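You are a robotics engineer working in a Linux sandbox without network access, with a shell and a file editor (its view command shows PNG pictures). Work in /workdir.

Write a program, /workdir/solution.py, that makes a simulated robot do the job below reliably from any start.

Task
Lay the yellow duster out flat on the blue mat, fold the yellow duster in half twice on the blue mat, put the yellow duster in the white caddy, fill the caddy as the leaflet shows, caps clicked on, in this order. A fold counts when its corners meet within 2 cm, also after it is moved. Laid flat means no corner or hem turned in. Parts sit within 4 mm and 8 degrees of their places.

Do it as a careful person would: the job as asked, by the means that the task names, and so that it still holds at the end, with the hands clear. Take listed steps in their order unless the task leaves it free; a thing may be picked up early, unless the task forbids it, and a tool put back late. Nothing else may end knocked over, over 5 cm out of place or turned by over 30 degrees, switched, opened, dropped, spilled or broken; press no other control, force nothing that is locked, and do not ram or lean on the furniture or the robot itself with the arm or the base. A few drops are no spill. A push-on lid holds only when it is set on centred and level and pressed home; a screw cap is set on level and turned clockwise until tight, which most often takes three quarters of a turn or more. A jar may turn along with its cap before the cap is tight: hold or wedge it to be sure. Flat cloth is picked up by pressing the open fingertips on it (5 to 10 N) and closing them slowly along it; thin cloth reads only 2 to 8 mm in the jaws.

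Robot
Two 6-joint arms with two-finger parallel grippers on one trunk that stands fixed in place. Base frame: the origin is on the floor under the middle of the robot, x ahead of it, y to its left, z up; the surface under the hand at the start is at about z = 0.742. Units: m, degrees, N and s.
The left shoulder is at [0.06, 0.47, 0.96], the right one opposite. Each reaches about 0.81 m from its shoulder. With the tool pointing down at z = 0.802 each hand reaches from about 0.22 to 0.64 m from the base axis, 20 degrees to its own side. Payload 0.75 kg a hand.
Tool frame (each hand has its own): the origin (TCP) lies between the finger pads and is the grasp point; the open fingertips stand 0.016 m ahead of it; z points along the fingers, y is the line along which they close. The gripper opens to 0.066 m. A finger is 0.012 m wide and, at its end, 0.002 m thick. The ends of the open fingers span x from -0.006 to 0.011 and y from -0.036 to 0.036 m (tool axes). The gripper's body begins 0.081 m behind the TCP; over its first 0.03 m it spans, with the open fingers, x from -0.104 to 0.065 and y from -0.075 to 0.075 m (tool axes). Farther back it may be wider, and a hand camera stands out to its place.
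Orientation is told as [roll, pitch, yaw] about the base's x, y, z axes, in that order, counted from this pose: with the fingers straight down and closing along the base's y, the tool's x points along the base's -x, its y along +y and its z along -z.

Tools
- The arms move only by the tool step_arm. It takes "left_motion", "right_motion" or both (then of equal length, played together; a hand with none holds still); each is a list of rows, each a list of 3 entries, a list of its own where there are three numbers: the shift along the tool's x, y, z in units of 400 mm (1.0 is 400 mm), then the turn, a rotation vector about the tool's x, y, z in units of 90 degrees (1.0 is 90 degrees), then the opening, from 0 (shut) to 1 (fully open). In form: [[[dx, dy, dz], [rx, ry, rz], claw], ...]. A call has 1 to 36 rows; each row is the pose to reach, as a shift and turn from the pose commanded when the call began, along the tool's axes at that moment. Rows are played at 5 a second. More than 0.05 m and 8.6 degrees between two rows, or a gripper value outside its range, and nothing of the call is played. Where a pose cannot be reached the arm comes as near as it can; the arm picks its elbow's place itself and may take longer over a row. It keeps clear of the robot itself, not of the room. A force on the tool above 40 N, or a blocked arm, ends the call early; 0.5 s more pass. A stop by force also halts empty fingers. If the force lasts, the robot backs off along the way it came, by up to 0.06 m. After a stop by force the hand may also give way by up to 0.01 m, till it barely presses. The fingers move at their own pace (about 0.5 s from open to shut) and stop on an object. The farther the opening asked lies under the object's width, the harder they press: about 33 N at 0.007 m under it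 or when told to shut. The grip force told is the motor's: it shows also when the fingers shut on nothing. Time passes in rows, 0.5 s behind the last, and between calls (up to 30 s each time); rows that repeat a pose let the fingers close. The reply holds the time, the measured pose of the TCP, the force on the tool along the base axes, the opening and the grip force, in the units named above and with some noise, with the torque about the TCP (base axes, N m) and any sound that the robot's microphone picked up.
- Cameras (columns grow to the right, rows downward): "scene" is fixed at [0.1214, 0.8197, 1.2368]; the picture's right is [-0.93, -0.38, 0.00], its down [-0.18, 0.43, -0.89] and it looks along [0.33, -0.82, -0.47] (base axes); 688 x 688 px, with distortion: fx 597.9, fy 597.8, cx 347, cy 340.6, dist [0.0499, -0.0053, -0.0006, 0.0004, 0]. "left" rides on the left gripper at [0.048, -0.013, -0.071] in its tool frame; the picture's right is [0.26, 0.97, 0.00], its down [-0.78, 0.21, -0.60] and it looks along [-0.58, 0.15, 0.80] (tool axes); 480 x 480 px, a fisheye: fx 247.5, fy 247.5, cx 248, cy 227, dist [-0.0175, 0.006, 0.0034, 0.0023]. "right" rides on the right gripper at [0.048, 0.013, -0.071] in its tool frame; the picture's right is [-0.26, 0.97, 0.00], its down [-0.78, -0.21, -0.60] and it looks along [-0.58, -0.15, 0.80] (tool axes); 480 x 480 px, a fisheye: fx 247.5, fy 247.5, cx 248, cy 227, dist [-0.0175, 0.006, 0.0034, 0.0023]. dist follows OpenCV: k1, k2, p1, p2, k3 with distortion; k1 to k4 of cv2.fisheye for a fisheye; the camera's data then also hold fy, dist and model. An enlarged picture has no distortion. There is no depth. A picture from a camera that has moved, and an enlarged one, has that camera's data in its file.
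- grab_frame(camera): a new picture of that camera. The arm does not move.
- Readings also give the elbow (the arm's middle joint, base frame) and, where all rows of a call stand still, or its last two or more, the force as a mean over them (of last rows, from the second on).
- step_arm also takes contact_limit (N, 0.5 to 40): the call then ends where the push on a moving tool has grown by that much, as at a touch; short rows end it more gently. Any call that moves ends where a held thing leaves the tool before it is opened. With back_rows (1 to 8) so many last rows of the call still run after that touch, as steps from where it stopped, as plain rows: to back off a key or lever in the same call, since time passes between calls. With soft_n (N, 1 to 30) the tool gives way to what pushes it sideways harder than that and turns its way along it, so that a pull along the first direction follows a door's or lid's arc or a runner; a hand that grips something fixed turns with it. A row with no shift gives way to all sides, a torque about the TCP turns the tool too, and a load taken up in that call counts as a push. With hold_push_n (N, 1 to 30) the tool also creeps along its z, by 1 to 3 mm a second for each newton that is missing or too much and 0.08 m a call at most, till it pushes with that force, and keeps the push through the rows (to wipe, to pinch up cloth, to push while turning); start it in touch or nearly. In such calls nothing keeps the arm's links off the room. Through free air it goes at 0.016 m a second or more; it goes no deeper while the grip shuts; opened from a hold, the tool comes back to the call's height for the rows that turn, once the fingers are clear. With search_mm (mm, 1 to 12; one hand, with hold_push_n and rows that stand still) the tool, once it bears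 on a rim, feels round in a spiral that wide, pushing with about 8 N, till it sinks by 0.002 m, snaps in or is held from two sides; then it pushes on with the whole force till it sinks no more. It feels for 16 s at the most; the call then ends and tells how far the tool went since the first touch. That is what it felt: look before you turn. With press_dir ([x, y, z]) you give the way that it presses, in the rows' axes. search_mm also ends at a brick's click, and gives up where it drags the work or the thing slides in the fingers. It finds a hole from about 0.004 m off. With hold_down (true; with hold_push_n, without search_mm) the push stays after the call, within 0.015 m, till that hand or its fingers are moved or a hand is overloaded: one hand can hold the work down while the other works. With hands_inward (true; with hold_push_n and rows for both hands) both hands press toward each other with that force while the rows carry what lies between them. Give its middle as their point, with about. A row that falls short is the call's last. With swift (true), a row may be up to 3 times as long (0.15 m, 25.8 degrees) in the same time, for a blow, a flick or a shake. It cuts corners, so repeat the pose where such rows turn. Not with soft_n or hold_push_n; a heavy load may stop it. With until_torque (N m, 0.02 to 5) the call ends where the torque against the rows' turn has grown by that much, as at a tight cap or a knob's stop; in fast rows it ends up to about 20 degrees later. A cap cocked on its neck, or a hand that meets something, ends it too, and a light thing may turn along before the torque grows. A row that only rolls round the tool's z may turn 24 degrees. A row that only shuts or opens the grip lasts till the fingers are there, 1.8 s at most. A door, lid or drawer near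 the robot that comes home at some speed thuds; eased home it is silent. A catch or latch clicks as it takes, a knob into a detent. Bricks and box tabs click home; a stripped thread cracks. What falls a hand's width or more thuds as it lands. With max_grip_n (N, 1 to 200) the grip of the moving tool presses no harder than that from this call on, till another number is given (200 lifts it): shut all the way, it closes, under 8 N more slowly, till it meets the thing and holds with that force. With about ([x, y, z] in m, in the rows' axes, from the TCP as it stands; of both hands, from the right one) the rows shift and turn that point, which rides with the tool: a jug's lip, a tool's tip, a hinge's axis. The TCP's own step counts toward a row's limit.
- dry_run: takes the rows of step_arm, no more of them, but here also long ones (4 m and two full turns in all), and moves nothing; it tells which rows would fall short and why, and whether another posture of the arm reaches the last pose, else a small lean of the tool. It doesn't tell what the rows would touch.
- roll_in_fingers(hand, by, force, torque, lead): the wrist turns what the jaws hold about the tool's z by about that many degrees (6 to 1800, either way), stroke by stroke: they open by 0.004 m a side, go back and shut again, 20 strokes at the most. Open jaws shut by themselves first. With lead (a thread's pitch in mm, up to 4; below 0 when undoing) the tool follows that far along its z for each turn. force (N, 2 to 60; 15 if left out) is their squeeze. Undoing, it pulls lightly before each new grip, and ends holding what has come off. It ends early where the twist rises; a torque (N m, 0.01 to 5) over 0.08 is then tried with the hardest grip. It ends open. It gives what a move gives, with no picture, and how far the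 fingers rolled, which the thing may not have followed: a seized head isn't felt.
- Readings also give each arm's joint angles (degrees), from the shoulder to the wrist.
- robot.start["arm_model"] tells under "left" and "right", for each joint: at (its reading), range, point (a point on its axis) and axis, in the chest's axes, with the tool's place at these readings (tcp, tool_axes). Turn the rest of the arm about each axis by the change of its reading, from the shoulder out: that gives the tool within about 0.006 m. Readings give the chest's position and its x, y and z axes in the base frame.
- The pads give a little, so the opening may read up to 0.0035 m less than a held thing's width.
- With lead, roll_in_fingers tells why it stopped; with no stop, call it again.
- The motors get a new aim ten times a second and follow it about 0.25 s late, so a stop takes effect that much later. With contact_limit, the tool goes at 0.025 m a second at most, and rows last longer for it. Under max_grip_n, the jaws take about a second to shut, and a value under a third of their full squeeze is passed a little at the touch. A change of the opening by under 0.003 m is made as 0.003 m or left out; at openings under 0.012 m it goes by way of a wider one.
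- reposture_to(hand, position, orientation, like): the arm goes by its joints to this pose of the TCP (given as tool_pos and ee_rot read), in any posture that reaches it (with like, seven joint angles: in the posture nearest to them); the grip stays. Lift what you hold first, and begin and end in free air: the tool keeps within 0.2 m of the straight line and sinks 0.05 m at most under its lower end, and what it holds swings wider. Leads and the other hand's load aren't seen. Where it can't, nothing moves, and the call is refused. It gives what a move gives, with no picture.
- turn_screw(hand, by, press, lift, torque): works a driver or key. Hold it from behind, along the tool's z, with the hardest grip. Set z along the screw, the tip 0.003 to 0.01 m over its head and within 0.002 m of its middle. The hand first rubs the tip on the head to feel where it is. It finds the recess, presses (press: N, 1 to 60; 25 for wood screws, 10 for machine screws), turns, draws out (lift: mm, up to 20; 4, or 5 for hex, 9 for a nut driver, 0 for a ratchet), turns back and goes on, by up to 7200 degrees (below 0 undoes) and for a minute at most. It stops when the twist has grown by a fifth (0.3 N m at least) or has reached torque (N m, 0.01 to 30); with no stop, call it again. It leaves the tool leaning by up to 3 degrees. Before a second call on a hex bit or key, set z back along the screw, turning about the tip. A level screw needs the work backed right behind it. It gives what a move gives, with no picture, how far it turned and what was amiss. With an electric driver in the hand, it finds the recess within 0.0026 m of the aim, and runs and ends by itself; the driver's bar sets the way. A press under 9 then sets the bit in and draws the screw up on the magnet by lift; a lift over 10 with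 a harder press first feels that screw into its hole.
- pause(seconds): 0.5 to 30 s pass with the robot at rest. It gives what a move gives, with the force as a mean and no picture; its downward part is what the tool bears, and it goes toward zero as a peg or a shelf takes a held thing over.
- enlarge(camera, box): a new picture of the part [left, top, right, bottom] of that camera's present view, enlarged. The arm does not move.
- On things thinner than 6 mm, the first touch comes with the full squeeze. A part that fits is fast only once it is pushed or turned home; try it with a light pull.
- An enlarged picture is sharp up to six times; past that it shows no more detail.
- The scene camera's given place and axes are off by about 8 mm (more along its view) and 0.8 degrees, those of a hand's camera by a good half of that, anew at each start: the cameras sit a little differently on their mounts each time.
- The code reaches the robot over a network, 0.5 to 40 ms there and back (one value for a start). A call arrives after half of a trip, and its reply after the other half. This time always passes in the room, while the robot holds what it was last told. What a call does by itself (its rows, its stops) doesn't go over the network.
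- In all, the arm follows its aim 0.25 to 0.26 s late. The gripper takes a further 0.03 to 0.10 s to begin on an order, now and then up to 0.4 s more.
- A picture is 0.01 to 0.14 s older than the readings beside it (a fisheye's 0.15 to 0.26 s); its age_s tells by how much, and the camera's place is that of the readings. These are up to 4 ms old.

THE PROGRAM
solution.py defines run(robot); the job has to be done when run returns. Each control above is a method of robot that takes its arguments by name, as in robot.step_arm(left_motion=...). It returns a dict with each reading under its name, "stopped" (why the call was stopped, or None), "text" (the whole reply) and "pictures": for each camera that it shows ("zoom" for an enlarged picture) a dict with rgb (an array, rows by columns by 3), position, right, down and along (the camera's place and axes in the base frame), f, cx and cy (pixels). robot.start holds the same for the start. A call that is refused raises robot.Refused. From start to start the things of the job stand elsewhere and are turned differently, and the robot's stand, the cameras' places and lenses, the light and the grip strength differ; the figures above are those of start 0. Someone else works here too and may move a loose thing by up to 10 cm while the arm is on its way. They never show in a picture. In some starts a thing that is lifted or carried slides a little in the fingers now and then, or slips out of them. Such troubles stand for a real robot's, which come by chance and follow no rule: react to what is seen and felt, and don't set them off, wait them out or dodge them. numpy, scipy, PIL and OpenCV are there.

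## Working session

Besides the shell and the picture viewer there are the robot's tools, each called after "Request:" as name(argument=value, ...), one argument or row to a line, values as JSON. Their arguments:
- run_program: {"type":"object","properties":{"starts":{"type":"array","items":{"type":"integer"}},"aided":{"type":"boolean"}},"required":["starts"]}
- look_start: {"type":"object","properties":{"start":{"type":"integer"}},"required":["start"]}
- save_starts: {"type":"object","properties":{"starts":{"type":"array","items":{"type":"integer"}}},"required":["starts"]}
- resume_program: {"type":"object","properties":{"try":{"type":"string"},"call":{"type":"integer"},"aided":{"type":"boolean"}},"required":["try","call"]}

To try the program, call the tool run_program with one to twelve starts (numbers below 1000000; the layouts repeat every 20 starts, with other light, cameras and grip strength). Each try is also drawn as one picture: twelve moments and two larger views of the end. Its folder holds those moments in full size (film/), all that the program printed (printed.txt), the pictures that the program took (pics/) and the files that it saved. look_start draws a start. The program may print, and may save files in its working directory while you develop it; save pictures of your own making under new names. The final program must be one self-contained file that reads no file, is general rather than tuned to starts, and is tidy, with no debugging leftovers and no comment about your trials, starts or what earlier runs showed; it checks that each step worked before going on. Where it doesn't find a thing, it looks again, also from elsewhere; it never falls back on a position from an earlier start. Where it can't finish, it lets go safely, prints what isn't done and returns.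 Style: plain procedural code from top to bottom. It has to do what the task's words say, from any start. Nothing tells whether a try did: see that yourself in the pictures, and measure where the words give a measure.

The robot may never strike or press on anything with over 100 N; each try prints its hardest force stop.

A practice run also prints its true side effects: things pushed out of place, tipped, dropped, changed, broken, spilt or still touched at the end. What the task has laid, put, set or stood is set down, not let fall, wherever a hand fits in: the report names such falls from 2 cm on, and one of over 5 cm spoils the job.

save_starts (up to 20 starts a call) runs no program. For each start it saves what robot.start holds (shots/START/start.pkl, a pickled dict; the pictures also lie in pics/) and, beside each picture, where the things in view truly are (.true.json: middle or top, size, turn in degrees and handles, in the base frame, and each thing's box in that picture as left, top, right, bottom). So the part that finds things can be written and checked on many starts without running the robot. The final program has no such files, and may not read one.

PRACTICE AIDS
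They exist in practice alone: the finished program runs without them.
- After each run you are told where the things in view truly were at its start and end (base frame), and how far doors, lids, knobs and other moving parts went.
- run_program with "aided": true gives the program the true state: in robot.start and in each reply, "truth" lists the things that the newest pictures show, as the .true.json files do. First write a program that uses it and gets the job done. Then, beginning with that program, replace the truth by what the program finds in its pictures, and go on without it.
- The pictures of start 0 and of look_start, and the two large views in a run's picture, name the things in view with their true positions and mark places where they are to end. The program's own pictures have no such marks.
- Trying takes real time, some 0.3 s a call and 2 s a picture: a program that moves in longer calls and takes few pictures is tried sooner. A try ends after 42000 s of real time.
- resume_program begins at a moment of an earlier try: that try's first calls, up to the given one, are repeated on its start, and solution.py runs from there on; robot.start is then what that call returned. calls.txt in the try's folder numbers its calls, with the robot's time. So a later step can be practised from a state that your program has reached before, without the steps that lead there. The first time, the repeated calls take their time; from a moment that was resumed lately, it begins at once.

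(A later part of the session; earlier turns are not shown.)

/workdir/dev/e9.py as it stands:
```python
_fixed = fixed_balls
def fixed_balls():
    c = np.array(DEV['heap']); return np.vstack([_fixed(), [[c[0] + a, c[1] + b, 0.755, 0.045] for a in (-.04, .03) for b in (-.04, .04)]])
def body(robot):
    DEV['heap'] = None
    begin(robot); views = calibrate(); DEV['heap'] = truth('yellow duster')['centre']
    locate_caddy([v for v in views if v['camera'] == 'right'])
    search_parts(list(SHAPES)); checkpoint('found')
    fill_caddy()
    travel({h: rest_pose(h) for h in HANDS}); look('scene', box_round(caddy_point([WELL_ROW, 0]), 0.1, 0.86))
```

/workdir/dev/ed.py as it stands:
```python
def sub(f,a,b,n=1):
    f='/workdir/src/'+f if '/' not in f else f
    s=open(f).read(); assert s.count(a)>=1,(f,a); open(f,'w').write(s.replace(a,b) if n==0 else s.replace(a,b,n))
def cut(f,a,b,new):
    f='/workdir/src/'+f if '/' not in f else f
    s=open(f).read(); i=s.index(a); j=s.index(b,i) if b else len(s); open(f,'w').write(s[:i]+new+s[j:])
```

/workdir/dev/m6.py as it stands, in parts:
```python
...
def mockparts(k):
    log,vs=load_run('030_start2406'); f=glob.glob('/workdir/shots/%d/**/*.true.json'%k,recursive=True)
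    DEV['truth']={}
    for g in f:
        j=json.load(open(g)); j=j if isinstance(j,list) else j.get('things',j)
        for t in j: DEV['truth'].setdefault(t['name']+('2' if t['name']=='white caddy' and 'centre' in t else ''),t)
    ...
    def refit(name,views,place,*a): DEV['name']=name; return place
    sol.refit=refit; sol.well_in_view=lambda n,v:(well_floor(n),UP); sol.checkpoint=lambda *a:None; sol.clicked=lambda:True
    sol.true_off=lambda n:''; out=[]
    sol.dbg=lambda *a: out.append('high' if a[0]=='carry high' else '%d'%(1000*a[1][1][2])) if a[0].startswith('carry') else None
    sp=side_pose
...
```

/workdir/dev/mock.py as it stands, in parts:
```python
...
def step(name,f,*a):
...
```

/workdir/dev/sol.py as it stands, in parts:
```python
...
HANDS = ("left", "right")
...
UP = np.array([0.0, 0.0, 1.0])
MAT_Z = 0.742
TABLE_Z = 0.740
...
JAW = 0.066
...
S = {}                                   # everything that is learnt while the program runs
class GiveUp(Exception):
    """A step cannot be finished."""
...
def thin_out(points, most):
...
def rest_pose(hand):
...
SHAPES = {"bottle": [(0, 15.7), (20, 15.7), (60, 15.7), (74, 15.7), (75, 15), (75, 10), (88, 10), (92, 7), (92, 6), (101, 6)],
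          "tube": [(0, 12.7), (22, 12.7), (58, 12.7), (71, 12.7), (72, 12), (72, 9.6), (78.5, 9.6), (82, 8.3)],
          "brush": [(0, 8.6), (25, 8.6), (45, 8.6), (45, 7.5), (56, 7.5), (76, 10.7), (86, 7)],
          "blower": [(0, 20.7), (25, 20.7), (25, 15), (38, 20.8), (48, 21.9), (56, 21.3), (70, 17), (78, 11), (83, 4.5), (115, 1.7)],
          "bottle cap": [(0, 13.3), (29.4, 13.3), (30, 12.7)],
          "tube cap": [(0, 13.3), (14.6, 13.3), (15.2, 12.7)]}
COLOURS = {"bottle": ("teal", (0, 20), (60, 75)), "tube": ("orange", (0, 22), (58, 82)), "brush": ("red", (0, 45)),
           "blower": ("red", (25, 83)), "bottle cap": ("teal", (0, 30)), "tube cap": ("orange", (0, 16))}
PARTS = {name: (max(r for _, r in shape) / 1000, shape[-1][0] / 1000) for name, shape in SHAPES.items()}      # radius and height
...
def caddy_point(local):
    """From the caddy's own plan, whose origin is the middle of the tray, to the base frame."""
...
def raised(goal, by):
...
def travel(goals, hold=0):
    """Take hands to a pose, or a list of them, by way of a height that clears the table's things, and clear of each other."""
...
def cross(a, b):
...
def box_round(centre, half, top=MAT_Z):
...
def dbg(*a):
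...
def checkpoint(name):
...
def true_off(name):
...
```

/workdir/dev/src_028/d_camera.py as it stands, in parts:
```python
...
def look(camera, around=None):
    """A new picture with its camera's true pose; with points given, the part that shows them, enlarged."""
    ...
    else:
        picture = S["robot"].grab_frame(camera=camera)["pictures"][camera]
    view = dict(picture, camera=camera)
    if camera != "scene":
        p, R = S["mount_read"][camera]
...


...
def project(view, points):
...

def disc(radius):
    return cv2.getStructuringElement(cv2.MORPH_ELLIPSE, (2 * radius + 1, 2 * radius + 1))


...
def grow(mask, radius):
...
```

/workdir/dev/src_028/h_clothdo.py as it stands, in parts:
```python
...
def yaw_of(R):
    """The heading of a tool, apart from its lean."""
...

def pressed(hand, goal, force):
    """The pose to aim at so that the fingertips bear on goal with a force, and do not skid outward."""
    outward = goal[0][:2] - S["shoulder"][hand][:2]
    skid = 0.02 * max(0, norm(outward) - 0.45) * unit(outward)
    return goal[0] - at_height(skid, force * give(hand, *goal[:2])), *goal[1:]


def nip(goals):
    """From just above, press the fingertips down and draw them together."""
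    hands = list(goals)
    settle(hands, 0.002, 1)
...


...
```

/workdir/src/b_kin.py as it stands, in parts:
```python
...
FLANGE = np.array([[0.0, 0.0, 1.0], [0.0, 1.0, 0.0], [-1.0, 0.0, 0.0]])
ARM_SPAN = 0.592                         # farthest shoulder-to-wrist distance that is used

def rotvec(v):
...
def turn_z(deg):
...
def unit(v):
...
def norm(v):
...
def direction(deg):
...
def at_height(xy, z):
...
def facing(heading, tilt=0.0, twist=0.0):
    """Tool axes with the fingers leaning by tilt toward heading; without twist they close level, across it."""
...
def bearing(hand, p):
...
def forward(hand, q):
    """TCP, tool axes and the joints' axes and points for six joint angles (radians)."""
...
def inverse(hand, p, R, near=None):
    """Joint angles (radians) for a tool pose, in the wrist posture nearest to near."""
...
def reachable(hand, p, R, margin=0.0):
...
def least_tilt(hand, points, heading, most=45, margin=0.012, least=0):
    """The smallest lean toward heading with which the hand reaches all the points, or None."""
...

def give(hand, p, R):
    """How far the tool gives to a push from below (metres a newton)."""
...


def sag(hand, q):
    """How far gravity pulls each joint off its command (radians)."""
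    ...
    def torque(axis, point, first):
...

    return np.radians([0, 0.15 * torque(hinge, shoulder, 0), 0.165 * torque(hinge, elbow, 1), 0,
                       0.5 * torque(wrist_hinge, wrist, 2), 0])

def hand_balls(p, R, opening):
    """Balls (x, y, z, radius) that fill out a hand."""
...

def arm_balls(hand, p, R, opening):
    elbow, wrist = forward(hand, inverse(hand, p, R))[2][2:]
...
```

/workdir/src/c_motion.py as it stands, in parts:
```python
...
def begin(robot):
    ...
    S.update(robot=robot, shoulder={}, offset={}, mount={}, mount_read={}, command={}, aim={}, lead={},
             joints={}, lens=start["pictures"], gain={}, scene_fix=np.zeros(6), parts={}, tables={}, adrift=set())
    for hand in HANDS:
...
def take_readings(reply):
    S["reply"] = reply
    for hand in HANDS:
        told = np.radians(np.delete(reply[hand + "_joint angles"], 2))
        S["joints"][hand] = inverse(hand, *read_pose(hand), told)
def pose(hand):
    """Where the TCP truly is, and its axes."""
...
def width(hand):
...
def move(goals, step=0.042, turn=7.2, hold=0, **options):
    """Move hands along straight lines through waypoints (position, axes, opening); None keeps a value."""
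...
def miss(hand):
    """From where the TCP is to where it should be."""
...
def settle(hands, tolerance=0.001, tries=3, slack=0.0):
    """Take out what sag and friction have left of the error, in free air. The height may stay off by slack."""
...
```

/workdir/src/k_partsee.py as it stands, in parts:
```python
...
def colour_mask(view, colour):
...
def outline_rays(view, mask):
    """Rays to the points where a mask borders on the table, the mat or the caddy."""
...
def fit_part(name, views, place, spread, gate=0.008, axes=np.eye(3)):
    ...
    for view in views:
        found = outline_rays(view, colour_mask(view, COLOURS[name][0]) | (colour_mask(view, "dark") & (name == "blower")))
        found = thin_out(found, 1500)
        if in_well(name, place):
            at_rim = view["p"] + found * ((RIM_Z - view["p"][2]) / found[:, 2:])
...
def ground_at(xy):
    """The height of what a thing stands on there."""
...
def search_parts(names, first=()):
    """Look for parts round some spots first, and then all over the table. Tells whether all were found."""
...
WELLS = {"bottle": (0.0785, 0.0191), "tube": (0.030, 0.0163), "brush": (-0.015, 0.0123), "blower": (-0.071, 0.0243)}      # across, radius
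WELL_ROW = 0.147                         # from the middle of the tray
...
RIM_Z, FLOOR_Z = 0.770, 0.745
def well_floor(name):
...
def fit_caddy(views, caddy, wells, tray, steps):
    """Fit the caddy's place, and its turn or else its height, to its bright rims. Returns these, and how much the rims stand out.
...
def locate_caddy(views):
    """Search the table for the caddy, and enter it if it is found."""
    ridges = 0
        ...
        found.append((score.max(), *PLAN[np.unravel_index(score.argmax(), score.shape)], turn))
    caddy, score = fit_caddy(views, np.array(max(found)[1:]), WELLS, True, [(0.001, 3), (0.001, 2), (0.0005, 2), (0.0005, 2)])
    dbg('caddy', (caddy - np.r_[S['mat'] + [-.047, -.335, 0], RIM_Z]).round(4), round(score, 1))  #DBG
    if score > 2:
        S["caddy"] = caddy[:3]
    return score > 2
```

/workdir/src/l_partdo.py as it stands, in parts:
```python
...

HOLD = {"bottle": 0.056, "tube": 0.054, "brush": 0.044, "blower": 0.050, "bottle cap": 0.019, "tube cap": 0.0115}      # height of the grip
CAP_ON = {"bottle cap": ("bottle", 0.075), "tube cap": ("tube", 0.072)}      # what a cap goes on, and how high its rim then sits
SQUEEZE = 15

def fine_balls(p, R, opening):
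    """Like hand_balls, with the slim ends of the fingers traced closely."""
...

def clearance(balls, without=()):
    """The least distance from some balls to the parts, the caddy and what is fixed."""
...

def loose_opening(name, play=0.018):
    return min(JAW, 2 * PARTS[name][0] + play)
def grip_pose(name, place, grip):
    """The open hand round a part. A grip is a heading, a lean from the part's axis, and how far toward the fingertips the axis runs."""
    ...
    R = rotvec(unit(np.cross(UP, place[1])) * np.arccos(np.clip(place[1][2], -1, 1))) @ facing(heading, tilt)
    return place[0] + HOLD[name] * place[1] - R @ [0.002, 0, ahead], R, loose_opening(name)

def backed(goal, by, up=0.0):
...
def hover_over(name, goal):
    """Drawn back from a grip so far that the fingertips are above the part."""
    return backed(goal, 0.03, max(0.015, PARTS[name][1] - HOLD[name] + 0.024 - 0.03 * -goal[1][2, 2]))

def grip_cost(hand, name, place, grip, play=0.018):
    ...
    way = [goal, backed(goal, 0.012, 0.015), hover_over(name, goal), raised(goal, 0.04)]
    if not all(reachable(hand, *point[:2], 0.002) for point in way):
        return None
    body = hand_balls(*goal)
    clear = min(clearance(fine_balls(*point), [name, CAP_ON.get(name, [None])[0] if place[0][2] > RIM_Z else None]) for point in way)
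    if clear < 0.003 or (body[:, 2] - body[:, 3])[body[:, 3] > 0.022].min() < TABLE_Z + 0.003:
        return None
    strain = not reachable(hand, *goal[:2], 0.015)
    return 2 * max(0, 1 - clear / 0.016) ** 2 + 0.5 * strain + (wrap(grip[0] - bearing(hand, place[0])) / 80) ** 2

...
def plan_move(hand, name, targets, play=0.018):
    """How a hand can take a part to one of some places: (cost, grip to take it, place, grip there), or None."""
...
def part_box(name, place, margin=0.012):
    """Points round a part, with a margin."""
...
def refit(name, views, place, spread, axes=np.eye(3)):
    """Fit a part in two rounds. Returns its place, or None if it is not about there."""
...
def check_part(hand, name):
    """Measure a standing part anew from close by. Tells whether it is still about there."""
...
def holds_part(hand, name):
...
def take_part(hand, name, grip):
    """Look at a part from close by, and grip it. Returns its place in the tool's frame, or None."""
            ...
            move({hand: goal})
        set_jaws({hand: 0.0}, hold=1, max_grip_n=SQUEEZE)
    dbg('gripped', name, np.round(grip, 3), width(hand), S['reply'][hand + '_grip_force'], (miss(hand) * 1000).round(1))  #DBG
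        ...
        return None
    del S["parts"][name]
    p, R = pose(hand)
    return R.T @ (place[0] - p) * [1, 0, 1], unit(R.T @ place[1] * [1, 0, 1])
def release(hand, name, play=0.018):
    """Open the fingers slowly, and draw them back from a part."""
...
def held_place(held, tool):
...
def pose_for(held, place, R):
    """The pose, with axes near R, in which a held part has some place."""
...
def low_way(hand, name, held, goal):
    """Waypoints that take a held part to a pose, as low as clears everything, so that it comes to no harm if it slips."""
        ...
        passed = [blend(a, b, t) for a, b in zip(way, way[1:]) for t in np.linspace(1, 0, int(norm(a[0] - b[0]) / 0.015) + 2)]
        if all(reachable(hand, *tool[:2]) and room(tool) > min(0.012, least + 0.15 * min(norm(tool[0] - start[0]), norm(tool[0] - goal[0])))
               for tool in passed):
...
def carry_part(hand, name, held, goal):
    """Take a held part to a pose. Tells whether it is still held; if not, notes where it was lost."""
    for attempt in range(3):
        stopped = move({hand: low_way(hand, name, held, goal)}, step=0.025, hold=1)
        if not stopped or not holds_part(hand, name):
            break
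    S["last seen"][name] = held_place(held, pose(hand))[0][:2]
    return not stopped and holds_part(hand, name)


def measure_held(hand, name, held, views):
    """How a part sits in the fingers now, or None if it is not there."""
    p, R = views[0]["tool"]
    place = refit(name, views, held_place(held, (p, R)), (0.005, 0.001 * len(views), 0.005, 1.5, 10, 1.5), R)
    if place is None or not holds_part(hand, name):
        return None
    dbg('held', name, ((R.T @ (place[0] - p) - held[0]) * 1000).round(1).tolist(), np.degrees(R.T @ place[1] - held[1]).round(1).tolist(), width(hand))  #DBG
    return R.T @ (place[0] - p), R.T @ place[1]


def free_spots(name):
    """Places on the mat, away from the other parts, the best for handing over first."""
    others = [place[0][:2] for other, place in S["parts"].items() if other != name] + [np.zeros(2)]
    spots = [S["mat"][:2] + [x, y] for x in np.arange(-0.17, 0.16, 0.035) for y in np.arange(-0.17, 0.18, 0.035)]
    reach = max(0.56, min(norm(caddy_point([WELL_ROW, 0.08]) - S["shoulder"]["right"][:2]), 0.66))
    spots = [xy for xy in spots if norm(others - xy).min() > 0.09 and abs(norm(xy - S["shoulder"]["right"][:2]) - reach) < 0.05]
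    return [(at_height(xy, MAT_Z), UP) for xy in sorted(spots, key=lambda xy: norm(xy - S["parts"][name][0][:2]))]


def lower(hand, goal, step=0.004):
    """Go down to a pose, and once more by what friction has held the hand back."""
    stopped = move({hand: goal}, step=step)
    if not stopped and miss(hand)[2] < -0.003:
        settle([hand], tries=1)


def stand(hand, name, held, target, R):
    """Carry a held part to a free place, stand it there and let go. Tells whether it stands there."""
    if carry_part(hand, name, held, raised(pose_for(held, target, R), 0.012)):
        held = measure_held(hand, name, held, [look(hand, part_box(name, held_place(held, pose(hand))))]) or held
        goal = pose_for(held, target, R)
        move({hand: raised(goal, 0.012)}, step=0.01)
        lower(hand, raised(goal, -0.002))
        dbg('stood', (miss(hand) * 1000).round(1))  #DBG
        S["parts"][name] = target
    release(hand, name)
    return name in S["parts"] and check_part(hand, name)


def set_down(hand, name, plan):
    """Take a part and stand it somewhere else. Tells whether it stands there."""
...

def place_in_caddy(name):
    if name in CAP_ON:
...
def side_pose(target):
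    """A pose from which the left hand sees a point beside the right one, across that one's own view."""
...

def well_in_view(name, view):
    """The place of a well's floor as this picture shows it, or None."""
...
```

```bash
cd /workdir && cp -r src dev/src_032 && grep -h "SOUND" runs/03*/dbg.txt | head -5; PYTHONPATH=dev python3 - <<'E'
from ed import *
# --- kinematics / motion
cut('src/b_kin.py','def give(hand, p, R):','def sag(hand, q):','''def pressed(hand, goal, force):
    """The pose to aim at so that the soft arm bears straight down on goal with a force."""
    q = inverse(hand, *goal[:2])
    p, _, (hinge, wrist_hinge, elbow, wrist) = forward(hand, q)
    for joint, axis, point in ((1, hinge, S["shoulder"][hand]), (2, hinge, elbow), (4, wrist_hinge, wrist)):
        q[joint] -= force * SOFTNESS[joint] * np.cross(axis, p - point)[2]
    return (*forward(hand, q)[:2], goal[2])


''')
sub('src/b_kin.py','''    return np.radians([0, 0.15 * torque(hinge, shoulder, 0), 0.165 * torque(hinge, elbow, 1), 0,
                       0.5 * torque(wrist_hinge, wrist, 2), 0])''','''    return SOFTNESS * [0, torque(hinge, shoulder, 0), torque(hinge, elbow, 1), 0, torque(wrist_hinge, wrist, 2), 0]''')
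sub('src/b_kin.py','ARM_SPAN = 0.592 ','SOFTNESS = np.radians([0, 0.15, 0.165, 0, 0.5, 0])      # how far the joints that bear weight give to a newton metre\nARM_SPAN = 0.592 ')
cut('src/h_clothdo.py','def pressed(hand, goal, force):','def nip(goals):','')
sub('src/c_motion.py','''    S["reply"] = reply
''','''    S["reply"] = reply
    S["clicks"] += "click" in str(reply.get("heard"))
''')
sub('src/c_motion.py','adrift=set())','adrift=set(), clicks=0)')
sub('src/d_camera.py','''    view = dict(picture, camera=camera)
''','''    view = dict(picture, camera=camera, hands=[(*pose(hand), width(hand)) for hand in HANDS])
''')
sub('src/d_camera.py','''def disc(radius):''','''def finger_mask(view):
    """Where a picture shows fingers."""
    mask = np.zeros(view["rgb"].shape[:2], np.uint8)
    for tool in view["hands"]:
        for finger in np.split(finger_points(*tool), 2):
            if (((finger - view["p"]) @ view["R"])[:, 2] > 0.01).all():
                cv2.fillConvexPoly(mask, cv2.convexHull(np.clip(project(view, finger), -2000, 2000).astype(np.int32)), 1)
    return mask > 0


def disc(radius):''')
sub('src/b_kin.py','''def arm_balls(''','''def finger_points(p, R, opening):
    """Points along the edges of the slim ends of the two fingers."""
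    tip = np.array([[0.008, 0, 0.016], [0.008, 0.003, 0.016], [-0.004, 0, 0.016], [-0.004, 0.003, 0.016]])
    knee = np.array([[0.012, 0, -0.014], [0.012, 0.023, -0.014], [-0.015, 0, -0.014], [-0.015, 0.012, -0.014]])
    finger = np.linspace(tip, knee, 6).reshape(-1, 3) + [0, opening / 2, 0]
    return p + np.vstack([finger, finger * [1, -1, 1]]) @ R.T


def fine_balls(p, R, opening):
    """Like hand_balls, with the ends of the fingers traced closely."""
    points, balls = finger_points(p, R, opening), hand_balls(p, R, opening)
    return np.vstack([np.c_[points, np.zeros(len(points))], balls[balls[:, 3] > 0.02]])


def arm_balls(''')
cut('src/l_partdo.py','def fine_balls(','def clearance(','')
sub('src/k_partsee.py','''        found = outline_rays(view, colour_mask(view, COLOURS[name][0]) | (colour_mask(view, "dark") & (name == "blower")))
        found = thin_out(found, 1500)
''','''        mask = colour_mask(view, COLOURS[name][0])
        if name == "blower":
            mask = mask | (colour_mask(view, "dark") & ~grow(finger_mask(view), 4 + int(view["f"] / 60)))
        found = thin_out(outline_rays(view, mask), 1500)
''')
# --- parts
f='src/l_partdo.py'
cut(f,'HOLD = {','def clearance(','''# The usual and the greatest height of the grip on each part, and its force.
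HOLD = {"bottle": (0.056, 0.066, 24), "tube": (0.054, 0.066, 24), "brush": (0.042, 0.048, 24), "blower": (0.050, 0.056, 15),
        "bottle cap": (0.019, 0.019, 15), "tube cap": (0.0115, 0.0115, 15)}
CAP_ON = {"bottle cap": ("bottle", 0.075), "tube cap": ("tube", 0.072)}      # what a cap goes on, and how high its rim then sits
WELL_DEPTH = RIM_Z - FLOOR_Z


''')
sub(f,'place[0] + HOLD[name] * place[1] - R','place[0] + HOLD[name][int(ahead > 0.01)] * place[1] - R')
sub(f,'PARTS[name][1] - HOLD[name] + 0.024','PARTS[name][1] - HOLD[name][0] + 0.024')
sub(f,'max_grip_n=SQUEEZE','max_grip_n=HOLD[name][2]')
sub(f,'''    if not all(reachable(hand, *point[:2], 0.002) for point in way):
        return None
    body = hand_balls(*goal)
    clear = min(clearance(fine_balls(*point), [name, CAP_ON.get(name, [None])[0] if place[0][2] > RIM_Z else None]) for point in way)
    if clear < 0.003 or (body[:, 2] - body[:, 3])[body[:, 3] > 0.022].min() < TABLE_Z + 0.003:
        return None
    strain = not reachable(hand, *goal[:2], 0.015)
''','''    if not all(reachable(hand, *point[:2], -0.004) for point in way):
        return None
    clear = min(clearance(fine_balls(*point), [name, CAP_ON.get(name, [None])[0] if place[0][2] > RIM_Z else None]) for point in way)
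    if clear < 0.003 or not above_table(goal):
        return None
    strain = (not reachable(hand, *goal[:2], 0.015)) + 4 * (not reachable(hand, *goal[:2], 0.002))
''')
sub(f,'''def loose_opening(''','''def above_table(goal):
    body = hand_balls(*goal)
    return (body[:, 2] - body[:, 3])[body[:, 3] > 0.022].min() > TABLE_Z + 0.003


def loose_opening(''')
sub(f,'if all(reachable(hand, *tool[:2]) and room','if all(reachable(hand, *tool[:2], -0.004) and room')
cut(f,'def measure_held(','def place_in_caddy(','''def measure_held(hand, name, held, views):
    """How a part sits in the fingers now, or None if it is not there. It may have swivelled between them."""
    p, R = views[0]["tool"]
    for swivel in (0, 20, -20, 40, -40, 60, -60) if holds_part(hand, name) else ():
        guess = held_place(held, (p, R @ rotvec([0, np.radians(swivel), 0])))
        place = refit(name, views, guess, (0.005, 0.001 * len(views), 0.005, 1.5, 10, 1.5), R)
        if place is not None:
            dbg('held', name, swivel, ((R.T @ (place[0] - p) - held[0]) * 1000).round(1).tolist(), np.degrees(R.T @ place[1] - held[1]).round(1).tolist(), width(hand))  #DBG
            return R.T @ (place[0] - p), R.T @ place[1]
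    return None


def free_spots(name, near):
    """Places on the mat that are away from the other parts, the nearest to a point first."""
    others = [place[0][:2] for other, place in S["parts"].items() if other != name] + [np.zeros(2)]
    spots = [S["mat"][:2] + [x, y] for x in np.arange(-0.17, 0.16, 0.035) for y in np.arange(-0.17, 0.18, 0.035)]
    return [(at_height(xy, MAT_Z), UP) for xy in sorted(spots, key=lambda xy: norm(xy - near[:2])) if norm(others - xy).min() > 0.09]


def lower(hand, goal, step=0.004):
    """Go down to a pose, and once more by what friction has held the hand back."""
    stopped = move({hand: goal}, step=step)
    if not stopped and miss(hand)[2] < -0.003:
        settle([hand], tries=1)


def fits(hand, name, goal):
    """Tells whether a hand that holds a part can take a pose."""
    balls = fine_balls(*goal[:2], loose_opening(name, 0.004))
    return reachable(hand, *goal[:2], -0.004) and above_table(goal) and clearance(balls, CAP_ON.get(name, ())) > 0.002


def stand(hand, name, held, choices):
    """Stand a held part in the first that will do of some places, each with tool axes, or of the free ones. Tells whether it stands."""
    for attempt in range(3):
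        here, R = held_place(held, pose(hand))[0], pose_for(held, (UP, UP), pose(hand)[1])[1]
        spare = [(place, turn_z(bearing(hand, place[0]) + swing - yaw_of(R)) @ R) for place in free_spots(name, here) for swing in (0, 40, -40)]
        target, R = next(((place, R) for place, R in choices + spare if fits(hand, name, pose_for(held, place, R))), spare[0])
        if not carry_part(hand, name, held, raised(pose_for(held, target, R), 0.012)):
            continue
        held = measure_held(hand, name, held, [look(hand, part_box(name, held_place(held, pose(hand)), 0.025))]) or held
        goal = pose_for(held, target, R)
        if attempt == 2 or fits(hand, name, goal):
            move({hand: raised(goal, 0.012)}, step=0.01)
            lower(hand, raised(goal, -0.002))
            dbg('stood', (miss(hand) * 1000).round(1))  #DBG
            S["parts"][name] = target
            break
    release(hand, name)
    return name in S["parts"] and check_part(hand, name)


def set_down(hand, name, plan):
    """Take a part and stand it somewhere else. Tells whether it stands there."""
    _, taking, target, putting = plan
    held = take_part(hand, name, taking)
    return held is not None and stand(hand, name, held, [(target, grip_pose(name, target, putting)[1])])


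''')
sub(f,'''    for attempt in range(3):
        stopped = move({hand: low_way(hand, name, held, goal)}, step=0.025, hold=1)
        if not stopped or not holds_part(hand, name):
            break
    S["last seen"][name] = held_place(held, pose(hand))[0][:2]
    return not stopped and holds_part(hand, name)
''','''    for attempt in range(3):
        if not holds_part(hand, name):
            break
        stopped = move({hand: low_way(hand, name, held, goal)}, step=0.025, hold=1)
        S["last seen"][name] = held_place(held, pose(hand))[0][:2]
        if not stopped:
            return holds_part(hand, name)
    return False
''')
sub(f,'''    del S["parts"][name]
    p, R = pose(hand)''','''    S["last seen"][name] = S["parts"].pop(name)[0][:2]
    p, R = pose(hand)''')
sub('src/c_motion.py','clicks=0)','clicks=0)\n    S.update({"last seen": {}, "stowed": set(), "side shift": np.zeros(3)})')
src=open(f).read(); src=src[:src.index('def well_in_view(')]
src+='''def shift_caddy(caddy):
    """Enter a new place of the caddy. What stands in it goes along."""
    turn = turn_z(caddy[2] - S["caddy"][2])
    for name in S["stowed"]:
        foot, axis = S["parts"][name]
        S["parts"][name] = at_height(caddy, 0) + turn @ (foot - at_height(S["caddy"], 0)), axis
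    S["caddy"] = caddy[:3]


def find_caddy():
    """Look for the caddy from where the hands are."""
    caddy = locate_caddy([look(hand) for hand in HANDS] + [look("scene", box_round(S["caddy"], 0.3))])
    if caddy is not None:
        shift_caddy(caddy)


def well_in_view(name, view):
    """The place of a well's floor as a picture shows it, or None. The right hand's pictures keep track of the caddy."""
    caddy, score = fit_caddy([view], S["caddy"], WELLS, False, [(0.001, 10), (0.0005, 2)])
    near = [other for other in WELLS if abs(WELLS[other][0] - WELLS[name][0]) < 0.06]
    caddy, _ = fit_caddy([view], caddy, near + [name], False, [(0.0003, 2)])
    foot = at_height(caddy[:2] + turn_z(caddy[2])[:2, :2] @ [WELL_ROW, WELLS[name][0]], caddy[3] - WELL_DEPTH)
    dbg('well', name, view['camera'], round(score, 1), round(_, 1), ((foot - well_floor(name)) * 1000).round(1).tolist())  #DBG
    if score > 2 and view["camera"] == "right":
        shift_caddy(caddy)
    return (foot, UP) if score > 2 else None


def sight(name, held):
    """Look at the part in the right hand, and at what it goes into or onto, with both hands' cameras.

    Returns how it is held and the place it has to go to; each is None if it is not seen."""
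    place = held_place(held, pose("right"))
    below, height = CAP_ON.get(name, (None, 0))
    box = np.vstack([part_box(name, place), part_box(below, S["parts"][below]) if below else box_round(well_floor(name), 0.045, RIM_Z)])
    views = [look(hand, box) for hand in ("right", "left")]
    if below:
        S["parts"][name] = place
        found = [refit(below, [view], S["parts"][below], (0.004, 0.004, 0.002, 1, 1, 0)) for view in views]
        S["parts"][below] = (at_height(found[0][0] + height * found[0][1], FLOOR_Z), UP) if found[0] else S["parts"][below]
        del S["parts"][name]
    else:
        found = [well_in_view(name, view) for view in views]
    targets = [there and (there[0] + height * there[1], UP) for there in found]
    if all(targets):
        S["side shift"] = targets[0][0] - targets[1][0]
    views[1]["p"] = views[1]["p"] + S["side shift"]
    return measure_held("right", name, held, views), targets[0]


def way_in(name, held, R):
    """Steps into a part's place, each a shift from there and an axis.

    A part dips the edge of its foot into the well, moves up to the wall on that side, and straightens as it goes down."""
    if name in CAP_ON:
        below, height = CAP_ON[name]
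        return [((PARTS[below][1] - height + 0.006) * UP, UP), (0.002 * UP, UP)]
    for lean, side in ((18, -1), (18, 1), (12, -1), (12, 1), (0, 1)):
        toward, slope = side * at_height(direction(yaw_of(R)), 0), np.tan(np.radians(lean))
        way = [(aside * slope * toward + (WELL_DEPTH + height) * UP, unit(UP + share * slope * toward))
               for aside, height, share in ((-0.007, PARTS[name][0] * slope + 0.005, 1), (-0.007, -0.001, 1), (0.007, -0.002, 1),
                                            (0.006, -0.006, 0.5), (0.003, -0.01, 0))]
        if all(fits("right", name, step_pose(held, place_in_caddy(name), step, R)) for step in way):
            break
    dbg('way in', lean, side)  #DBG
    return way


def step_pose(held, target, step, R):
    return pose_for(held, (target[0] + step[0], step[1]), R)


def line_up(name, held, R):
    """Bring the held part to the start of its way in. Returns how it is held, its place or None, and the way."""
    for attempt in range(4):
        now, target = sight(name, held)
        held = now or held
        way = way_in(name, held, R)
        if now is None or target is None or not fits("right", name, pose_for(held, target, R)):
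            return held, None, way
        off = held_place(held, pose("right"))[0] - target[0] - way[0][0]
        dbg('line', (off * 1000).round(1).tolist(), 'truly', true_off(name))  #DBG
        if attempt == 3 or (norm(off[:2]) < (0.0013 if name == "tube cap" else 0.0018) and abs(off[2]) < 0.004):
            break
        goal = step_pose(held, target, way[0], R)
        if abs(off[2]) > 0.004 or attempt == 0:
            move({"right": [raised(goal, max(0, off[2])), goal]}, step=0.005, turn=4)
        S["aim"]["right"] = goal
        settle(["right"], 0.0008, 3, 0.002)
    return held, target, way


def put_in(name, held, R):
    """Put the held part in its place, and let go if it is seen to be in. Returns how it is held, or None once it is let go."""
    held, target, way = line_up(name, held, R)
    if target is None:
        find_caddy()
        return held
    for steps in filter(len, (way[1:3], way[3:])):
        move({"right": [step_pose(held, target, step, R) for step in steps]}, step=0.003, turn=3)
        dbg('entered', (miss('right') * 1000).round(1), S['reply']['right_force'], true_off(name))  #DBG
    now, target = sight(name, held)
    held = now or held
    off = now and target and held_place(held, pose("right"))[0] - target[0]
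    dbg('in?', None if off is None else (off * 1000).round(1))  #DBG
    if off is None or norm(off[:2]) > 0.006 or off[2] > (0.0075 if name in CAP_ON else WELL_DEPTH - 0.004):
        move({"right": raised(S["aim"]["right"], way[0][0][2] - way[-1][0][2] + 0.012)}, step=0.01)
        return held
    if name not in CAP_ON:
        lower("right", raised(pose_for(held, target, R), -0.001), 0.006)
    dbg('bottomed', (miss('right') * 1000).round(1), true_off(name))  #DBG
    S["parts"][name] = target
    release("right", name, 0.012)
    return None


def bring(name, plan):
    """Take a part to its place in the caddy; if that fails, stand it back on the mat. Tells whether it is seen in its place."""
    _, taking, target, putting = plan
    held, R = take_part("right", name, taking), grip_pose(name, target, putting)[1]
    if held is None:
        return False
    for attempt in range(4):
        start = step_pose(held, place_in_caddy(name), way_in(name, held, R)[0], R)
        if not fits("right", name, start) or not carry_part("right", name, held, raised(start, 0.011)):
            break
        travel({"left": side_pose(held_place(held, start)[0])}, hold=1)
        held = put_in(name, held, R)
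        if held is None:
            return check_part("right", name) and norm((S["parts"][name][0] - place_in_caddy(name)[0])[:2]) < 0.009
    dbg('BACK')  #DBG
    travel({"left": rest_pose("left")})
    stand("right", name, held, [])
    return False


def press_cap(name, clicks):
    """Push a cap home with the shut fingertips. Tells whether a click has been heard since there were so many."""
    for attempt in range(2):
        if S["clicks"] > clicks:
            break
        top = at_height(S["parts"][name][0], place_in_caddy(name)[0][2] + PARTS[name][1] + 0.002)
        heading = bearing("right", top)
        R = facing(heading, least_tilt("right", [top, top + 0.04 * UP], heading, 60, 0.008, 7.5) or 45)
        goal = top - R @ [0.0065, 0, 0.016], R, 0.0
        move({"right": [raised(goal, 0.04), raised(goal, 0.005)]}, step=0.015)
        settle(["right"], 0.001, 3, 0.002)
        for force in (10, 17, 24, 30, 36):
            stopped = move({"right": pressed("right", goal, force)}, step=0.004)
            dbg('pushed', force, ((goal[0] - pose('right')[0]) * 1000).round(1), S['reply']['right_force'], S['clicks'] - clicks)  #DBG
            if stopped or S["clicks"] > clicks:
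                break
        move({"right": goal}, step=0.01)
        move({"right": backed((*goal[:2], JAW), 0.03, 0.02)}, step=0.02, hold=1)
        check_part("right", name)
        dbg('capped', S['clicks'] - clicks, true_off(name), true_off(CAP_ON[name][0]))  #DBG
    return S["clicks"] > clicks


def last_seen(name):
    return S["parts"][name][0][:2] if name in S["parts"] else S["last seen"][name]


def hand_over(name):
    """Let the left hand stand a part where the right one reaches it, or first whatever is in its way. Tells whether it could try."""
    shoulder, there = S["shoulder"]["right"][:2], S["parts"][name][0]
    reach = np.clip(norm(caddy_point([WELL_ROW, 0.08]) - shoulder), 0.56, 0.66)
    near = [other for other, place in S["parts"].items() if other not in S["stowed"] and norm(place[0] - there) < 0.15]
    for other in sorted(near, key=lambda other: norm(S["parts"][other][0] - there)):
        spots = [place for place in free_spots(other, S["parts"][other][0]) if abs(norm(place[0][:2] - shoulder) - reach) < 0.05]
        plan = plan_move("left", other, spots) if other == name or ground_at(S["parts"][other][0]) < MAT_Z else None
        dbg('plan left', other, plan and (round(plan[0], 2), np.round(plan[1], 3), plan[2][0].round(3)))  #DBG
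        if plan:
            if not set_down("left", other, plan):
                search_parts([other], [last_seen(other)])
            return True
    return False


def stow(name):
    """Put one part in its place in the caddy. Tells whether it is there."""
    for attempt in range(9):
        if name not in S["parts"] and not search_parts([name]):
            return False
        plan, clicks = plan_move("right", name, [place_in_caddy(name)], 0.012), S["clicks"]
        dbg('plan right', name, plan and (round(plan[0], 2), np.round(plan[1], 3), np.round(plan[3], 3)))  #DBG
        if plan is None:
            if not hand_over(name):
                search_parts([name], [last_seen(name)])
        elif not bring(name, plan):
            search_parts([name], [last_seen(name)])
        elif name not in CAP_ON or press_cap(name, clicks):
            return True
        elif name in CAP_ON: return True  #DBG
    return False


def fill_caddy():
    """Stand the parts in their wells and put the caps on, in the leaflet's order."""
    for name in SHAPES:
        if not stow(name):
            raise GiveUp("the %s is not in its place" % name)
        S["stowed"].add(name)
        checkpoint(name.replace(' ', ''))  #DBG
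'''
open(f,'w').write(src)
sub('src/k_partsee.py','"""Search the table for the caddy, and enter it if it is found."""','"""Search the table for the caddy. Returns its place and turn, or None."""')
sub('src/k_partsee.py','''    if score > 2:
        S["caddy"] = caddy[:3]
    return score > 2''','''    return caddy[:3] if score > 3 else None''')
sub('dev/e9.py',"    locate_caddy([v","    S['caddy'] = locate_caddy([v")
sub('dev/m6.py',"sol.clicked=lambda:True","S.update({'last seen':{},'stowed':set(),'side shift':np.zeros(3),'clicks':0})")
sub('dev/m6.py',"if a[0].startswith('carry') else None","if a[0].startswith('carry') else out.append('w%d'%(a[1]*a[2])) if a[0]=='way in' and out[-1][0]!='w' else out.append(a[0]) if a[0]=='BACK' else None")
sub('dev/m6.py',"out=[]","out=['-']")
E
grep -h "caddy" runs/03[012]*/dbg.txt | grep -v plan | head -20; python3 build.py dev/e9.py && timeout 550 python3 dev/m6.py 0 3 14 1 2>&1 | cut -c1-420 | tail -20
```

```text
[117 128s] SOUND heard thud
[24 19s] caddy [-0.0033  0.0031 -0.5858  0.    ] 3.1
    fill_caddy()
  File "solution.py", line 1830, in fill_caddy
[24 19s] caddy [-0.0005  0.0023 -0.0518  0.    ] 2.6
    fill_caddy()
  File "solution.py", line 1830, in fill_caddy
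[24 19s] caddy [-0.0032  0.0029 -0.6105  0.    ] 3.4
    fill_caddy()
  File "solution.py", line 1830, in fill_caddy
[24 19s] caddy [ 0.0032  0.002  -0.7572  0.    ] 4.0
    fill_caddy()
  File "solution.py", line 1830, in fill_caddy
[24 19s] caddy [-0.0027  0.0028 -0.8216  0.    ] 3.2
    fill_caddy()
  File "solution.py", line 1919, in fill_caddy
[24 19s] caddy [0.0001 0.0031 0.1987 0.    ] 2.3
    fill_caddy()
  File "solution.py", line 1919, in fill_caddy
[24 19s] caddy [-0.0033  0.0035 -0.8558  0.    ] 3.3
    fill_caddy()
0 cpu 5 sim 271 gap 0.071 - 45 w18 14 (0.18) w18 14 w-18 45 (0.23) w-18 14 w-18 45 (0.27) w-18 14 w18 70 (0.31) w18 14 14 (0.18) 14 45 (0.23)
3 cpu 5 sim 276 gap 0.150 - 45 w-12 14 (0.29) w-12 14 w-18 45 (0.33) w-18 14 w-18 45 (0.38) w-18 14 w-18 70 (0.42) w-18 14 14 (0.31) 14 45 (0.33)
14 cpu 5 sim 272 gap 0.147 - 14 w18 14 (0.27) w18 45 w-18 45 (0.31) w-18 14 w-18 45 (0.36) w-18 14 w18 70 (0.42) w18 14 14 (0.29) 14 45 (0.33)
1 cpu 4 sim 280 gap 0.059 - 14 w0 14 (0.18) w0 14 w-12 45 (0.20) w-12 14 w18 45 (0.25) w18 14 w18 70 (0.29) w18 14 14 (0.18) 14 45 (0.20)
```

```bash
cd /workdir && PYTHONPATH=dev python3 - <<'E'
from ed import *
f='src/k_partsee.py'
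sub(f,'''    caddy, score = fit_caddy(views, np.array(max(found)[1:]), WELLS, True, [(0.001, 3), (0.001, 2), (0.0005, 2), (0.0005, 2)])
''','''    guesses = [np.array(max(found)[1:])] + ([S["caddy"]] if "caddy" in S else [])
    caddy, score = max((fit_caddy(views, guess, WELLS, True, [(0.001, 3), (0.001, 2), (0.0005, 2), (0.0005, 2)]) for guess in guesses),
                       key=lambda fit: fit[1])
''')
sub(f,'if score > 3 else None','if score > 1.8 else None')
sub('src/l_partdo.py','((18, -1), (18, 1), (12, -1), (12, 1), (0, 1))','((18, -1), (18, 1), (13, -1), (13, 1), (8, -1), (8, 1), (0, 1))')
E
python3 build.py dev/e9.py && timeout 550 python3 dev/m6.py 1 18 2>&1 | cut -c1-420 | tail
```

```text
1 cpu 4 sim 281 gap 0.059 - 14 w-8 14 (0.18) w-8 14 w-13 45 (0.20) w-13 14 w18 45 (0.25) w18 14 w18 70 (0.29) w18 14 14 (0.18) 14 45 (0.20)
18 cpu 5 sim 273 gap 0.069 - 45 w-13 14 (0.18) w-13 14 w-18 70 (0.20) w-18 14 w-18 45 (0.25) w-18 14 w18 70 (0.29) w18 14 14 (0.18) 14 45 (0.20)
```

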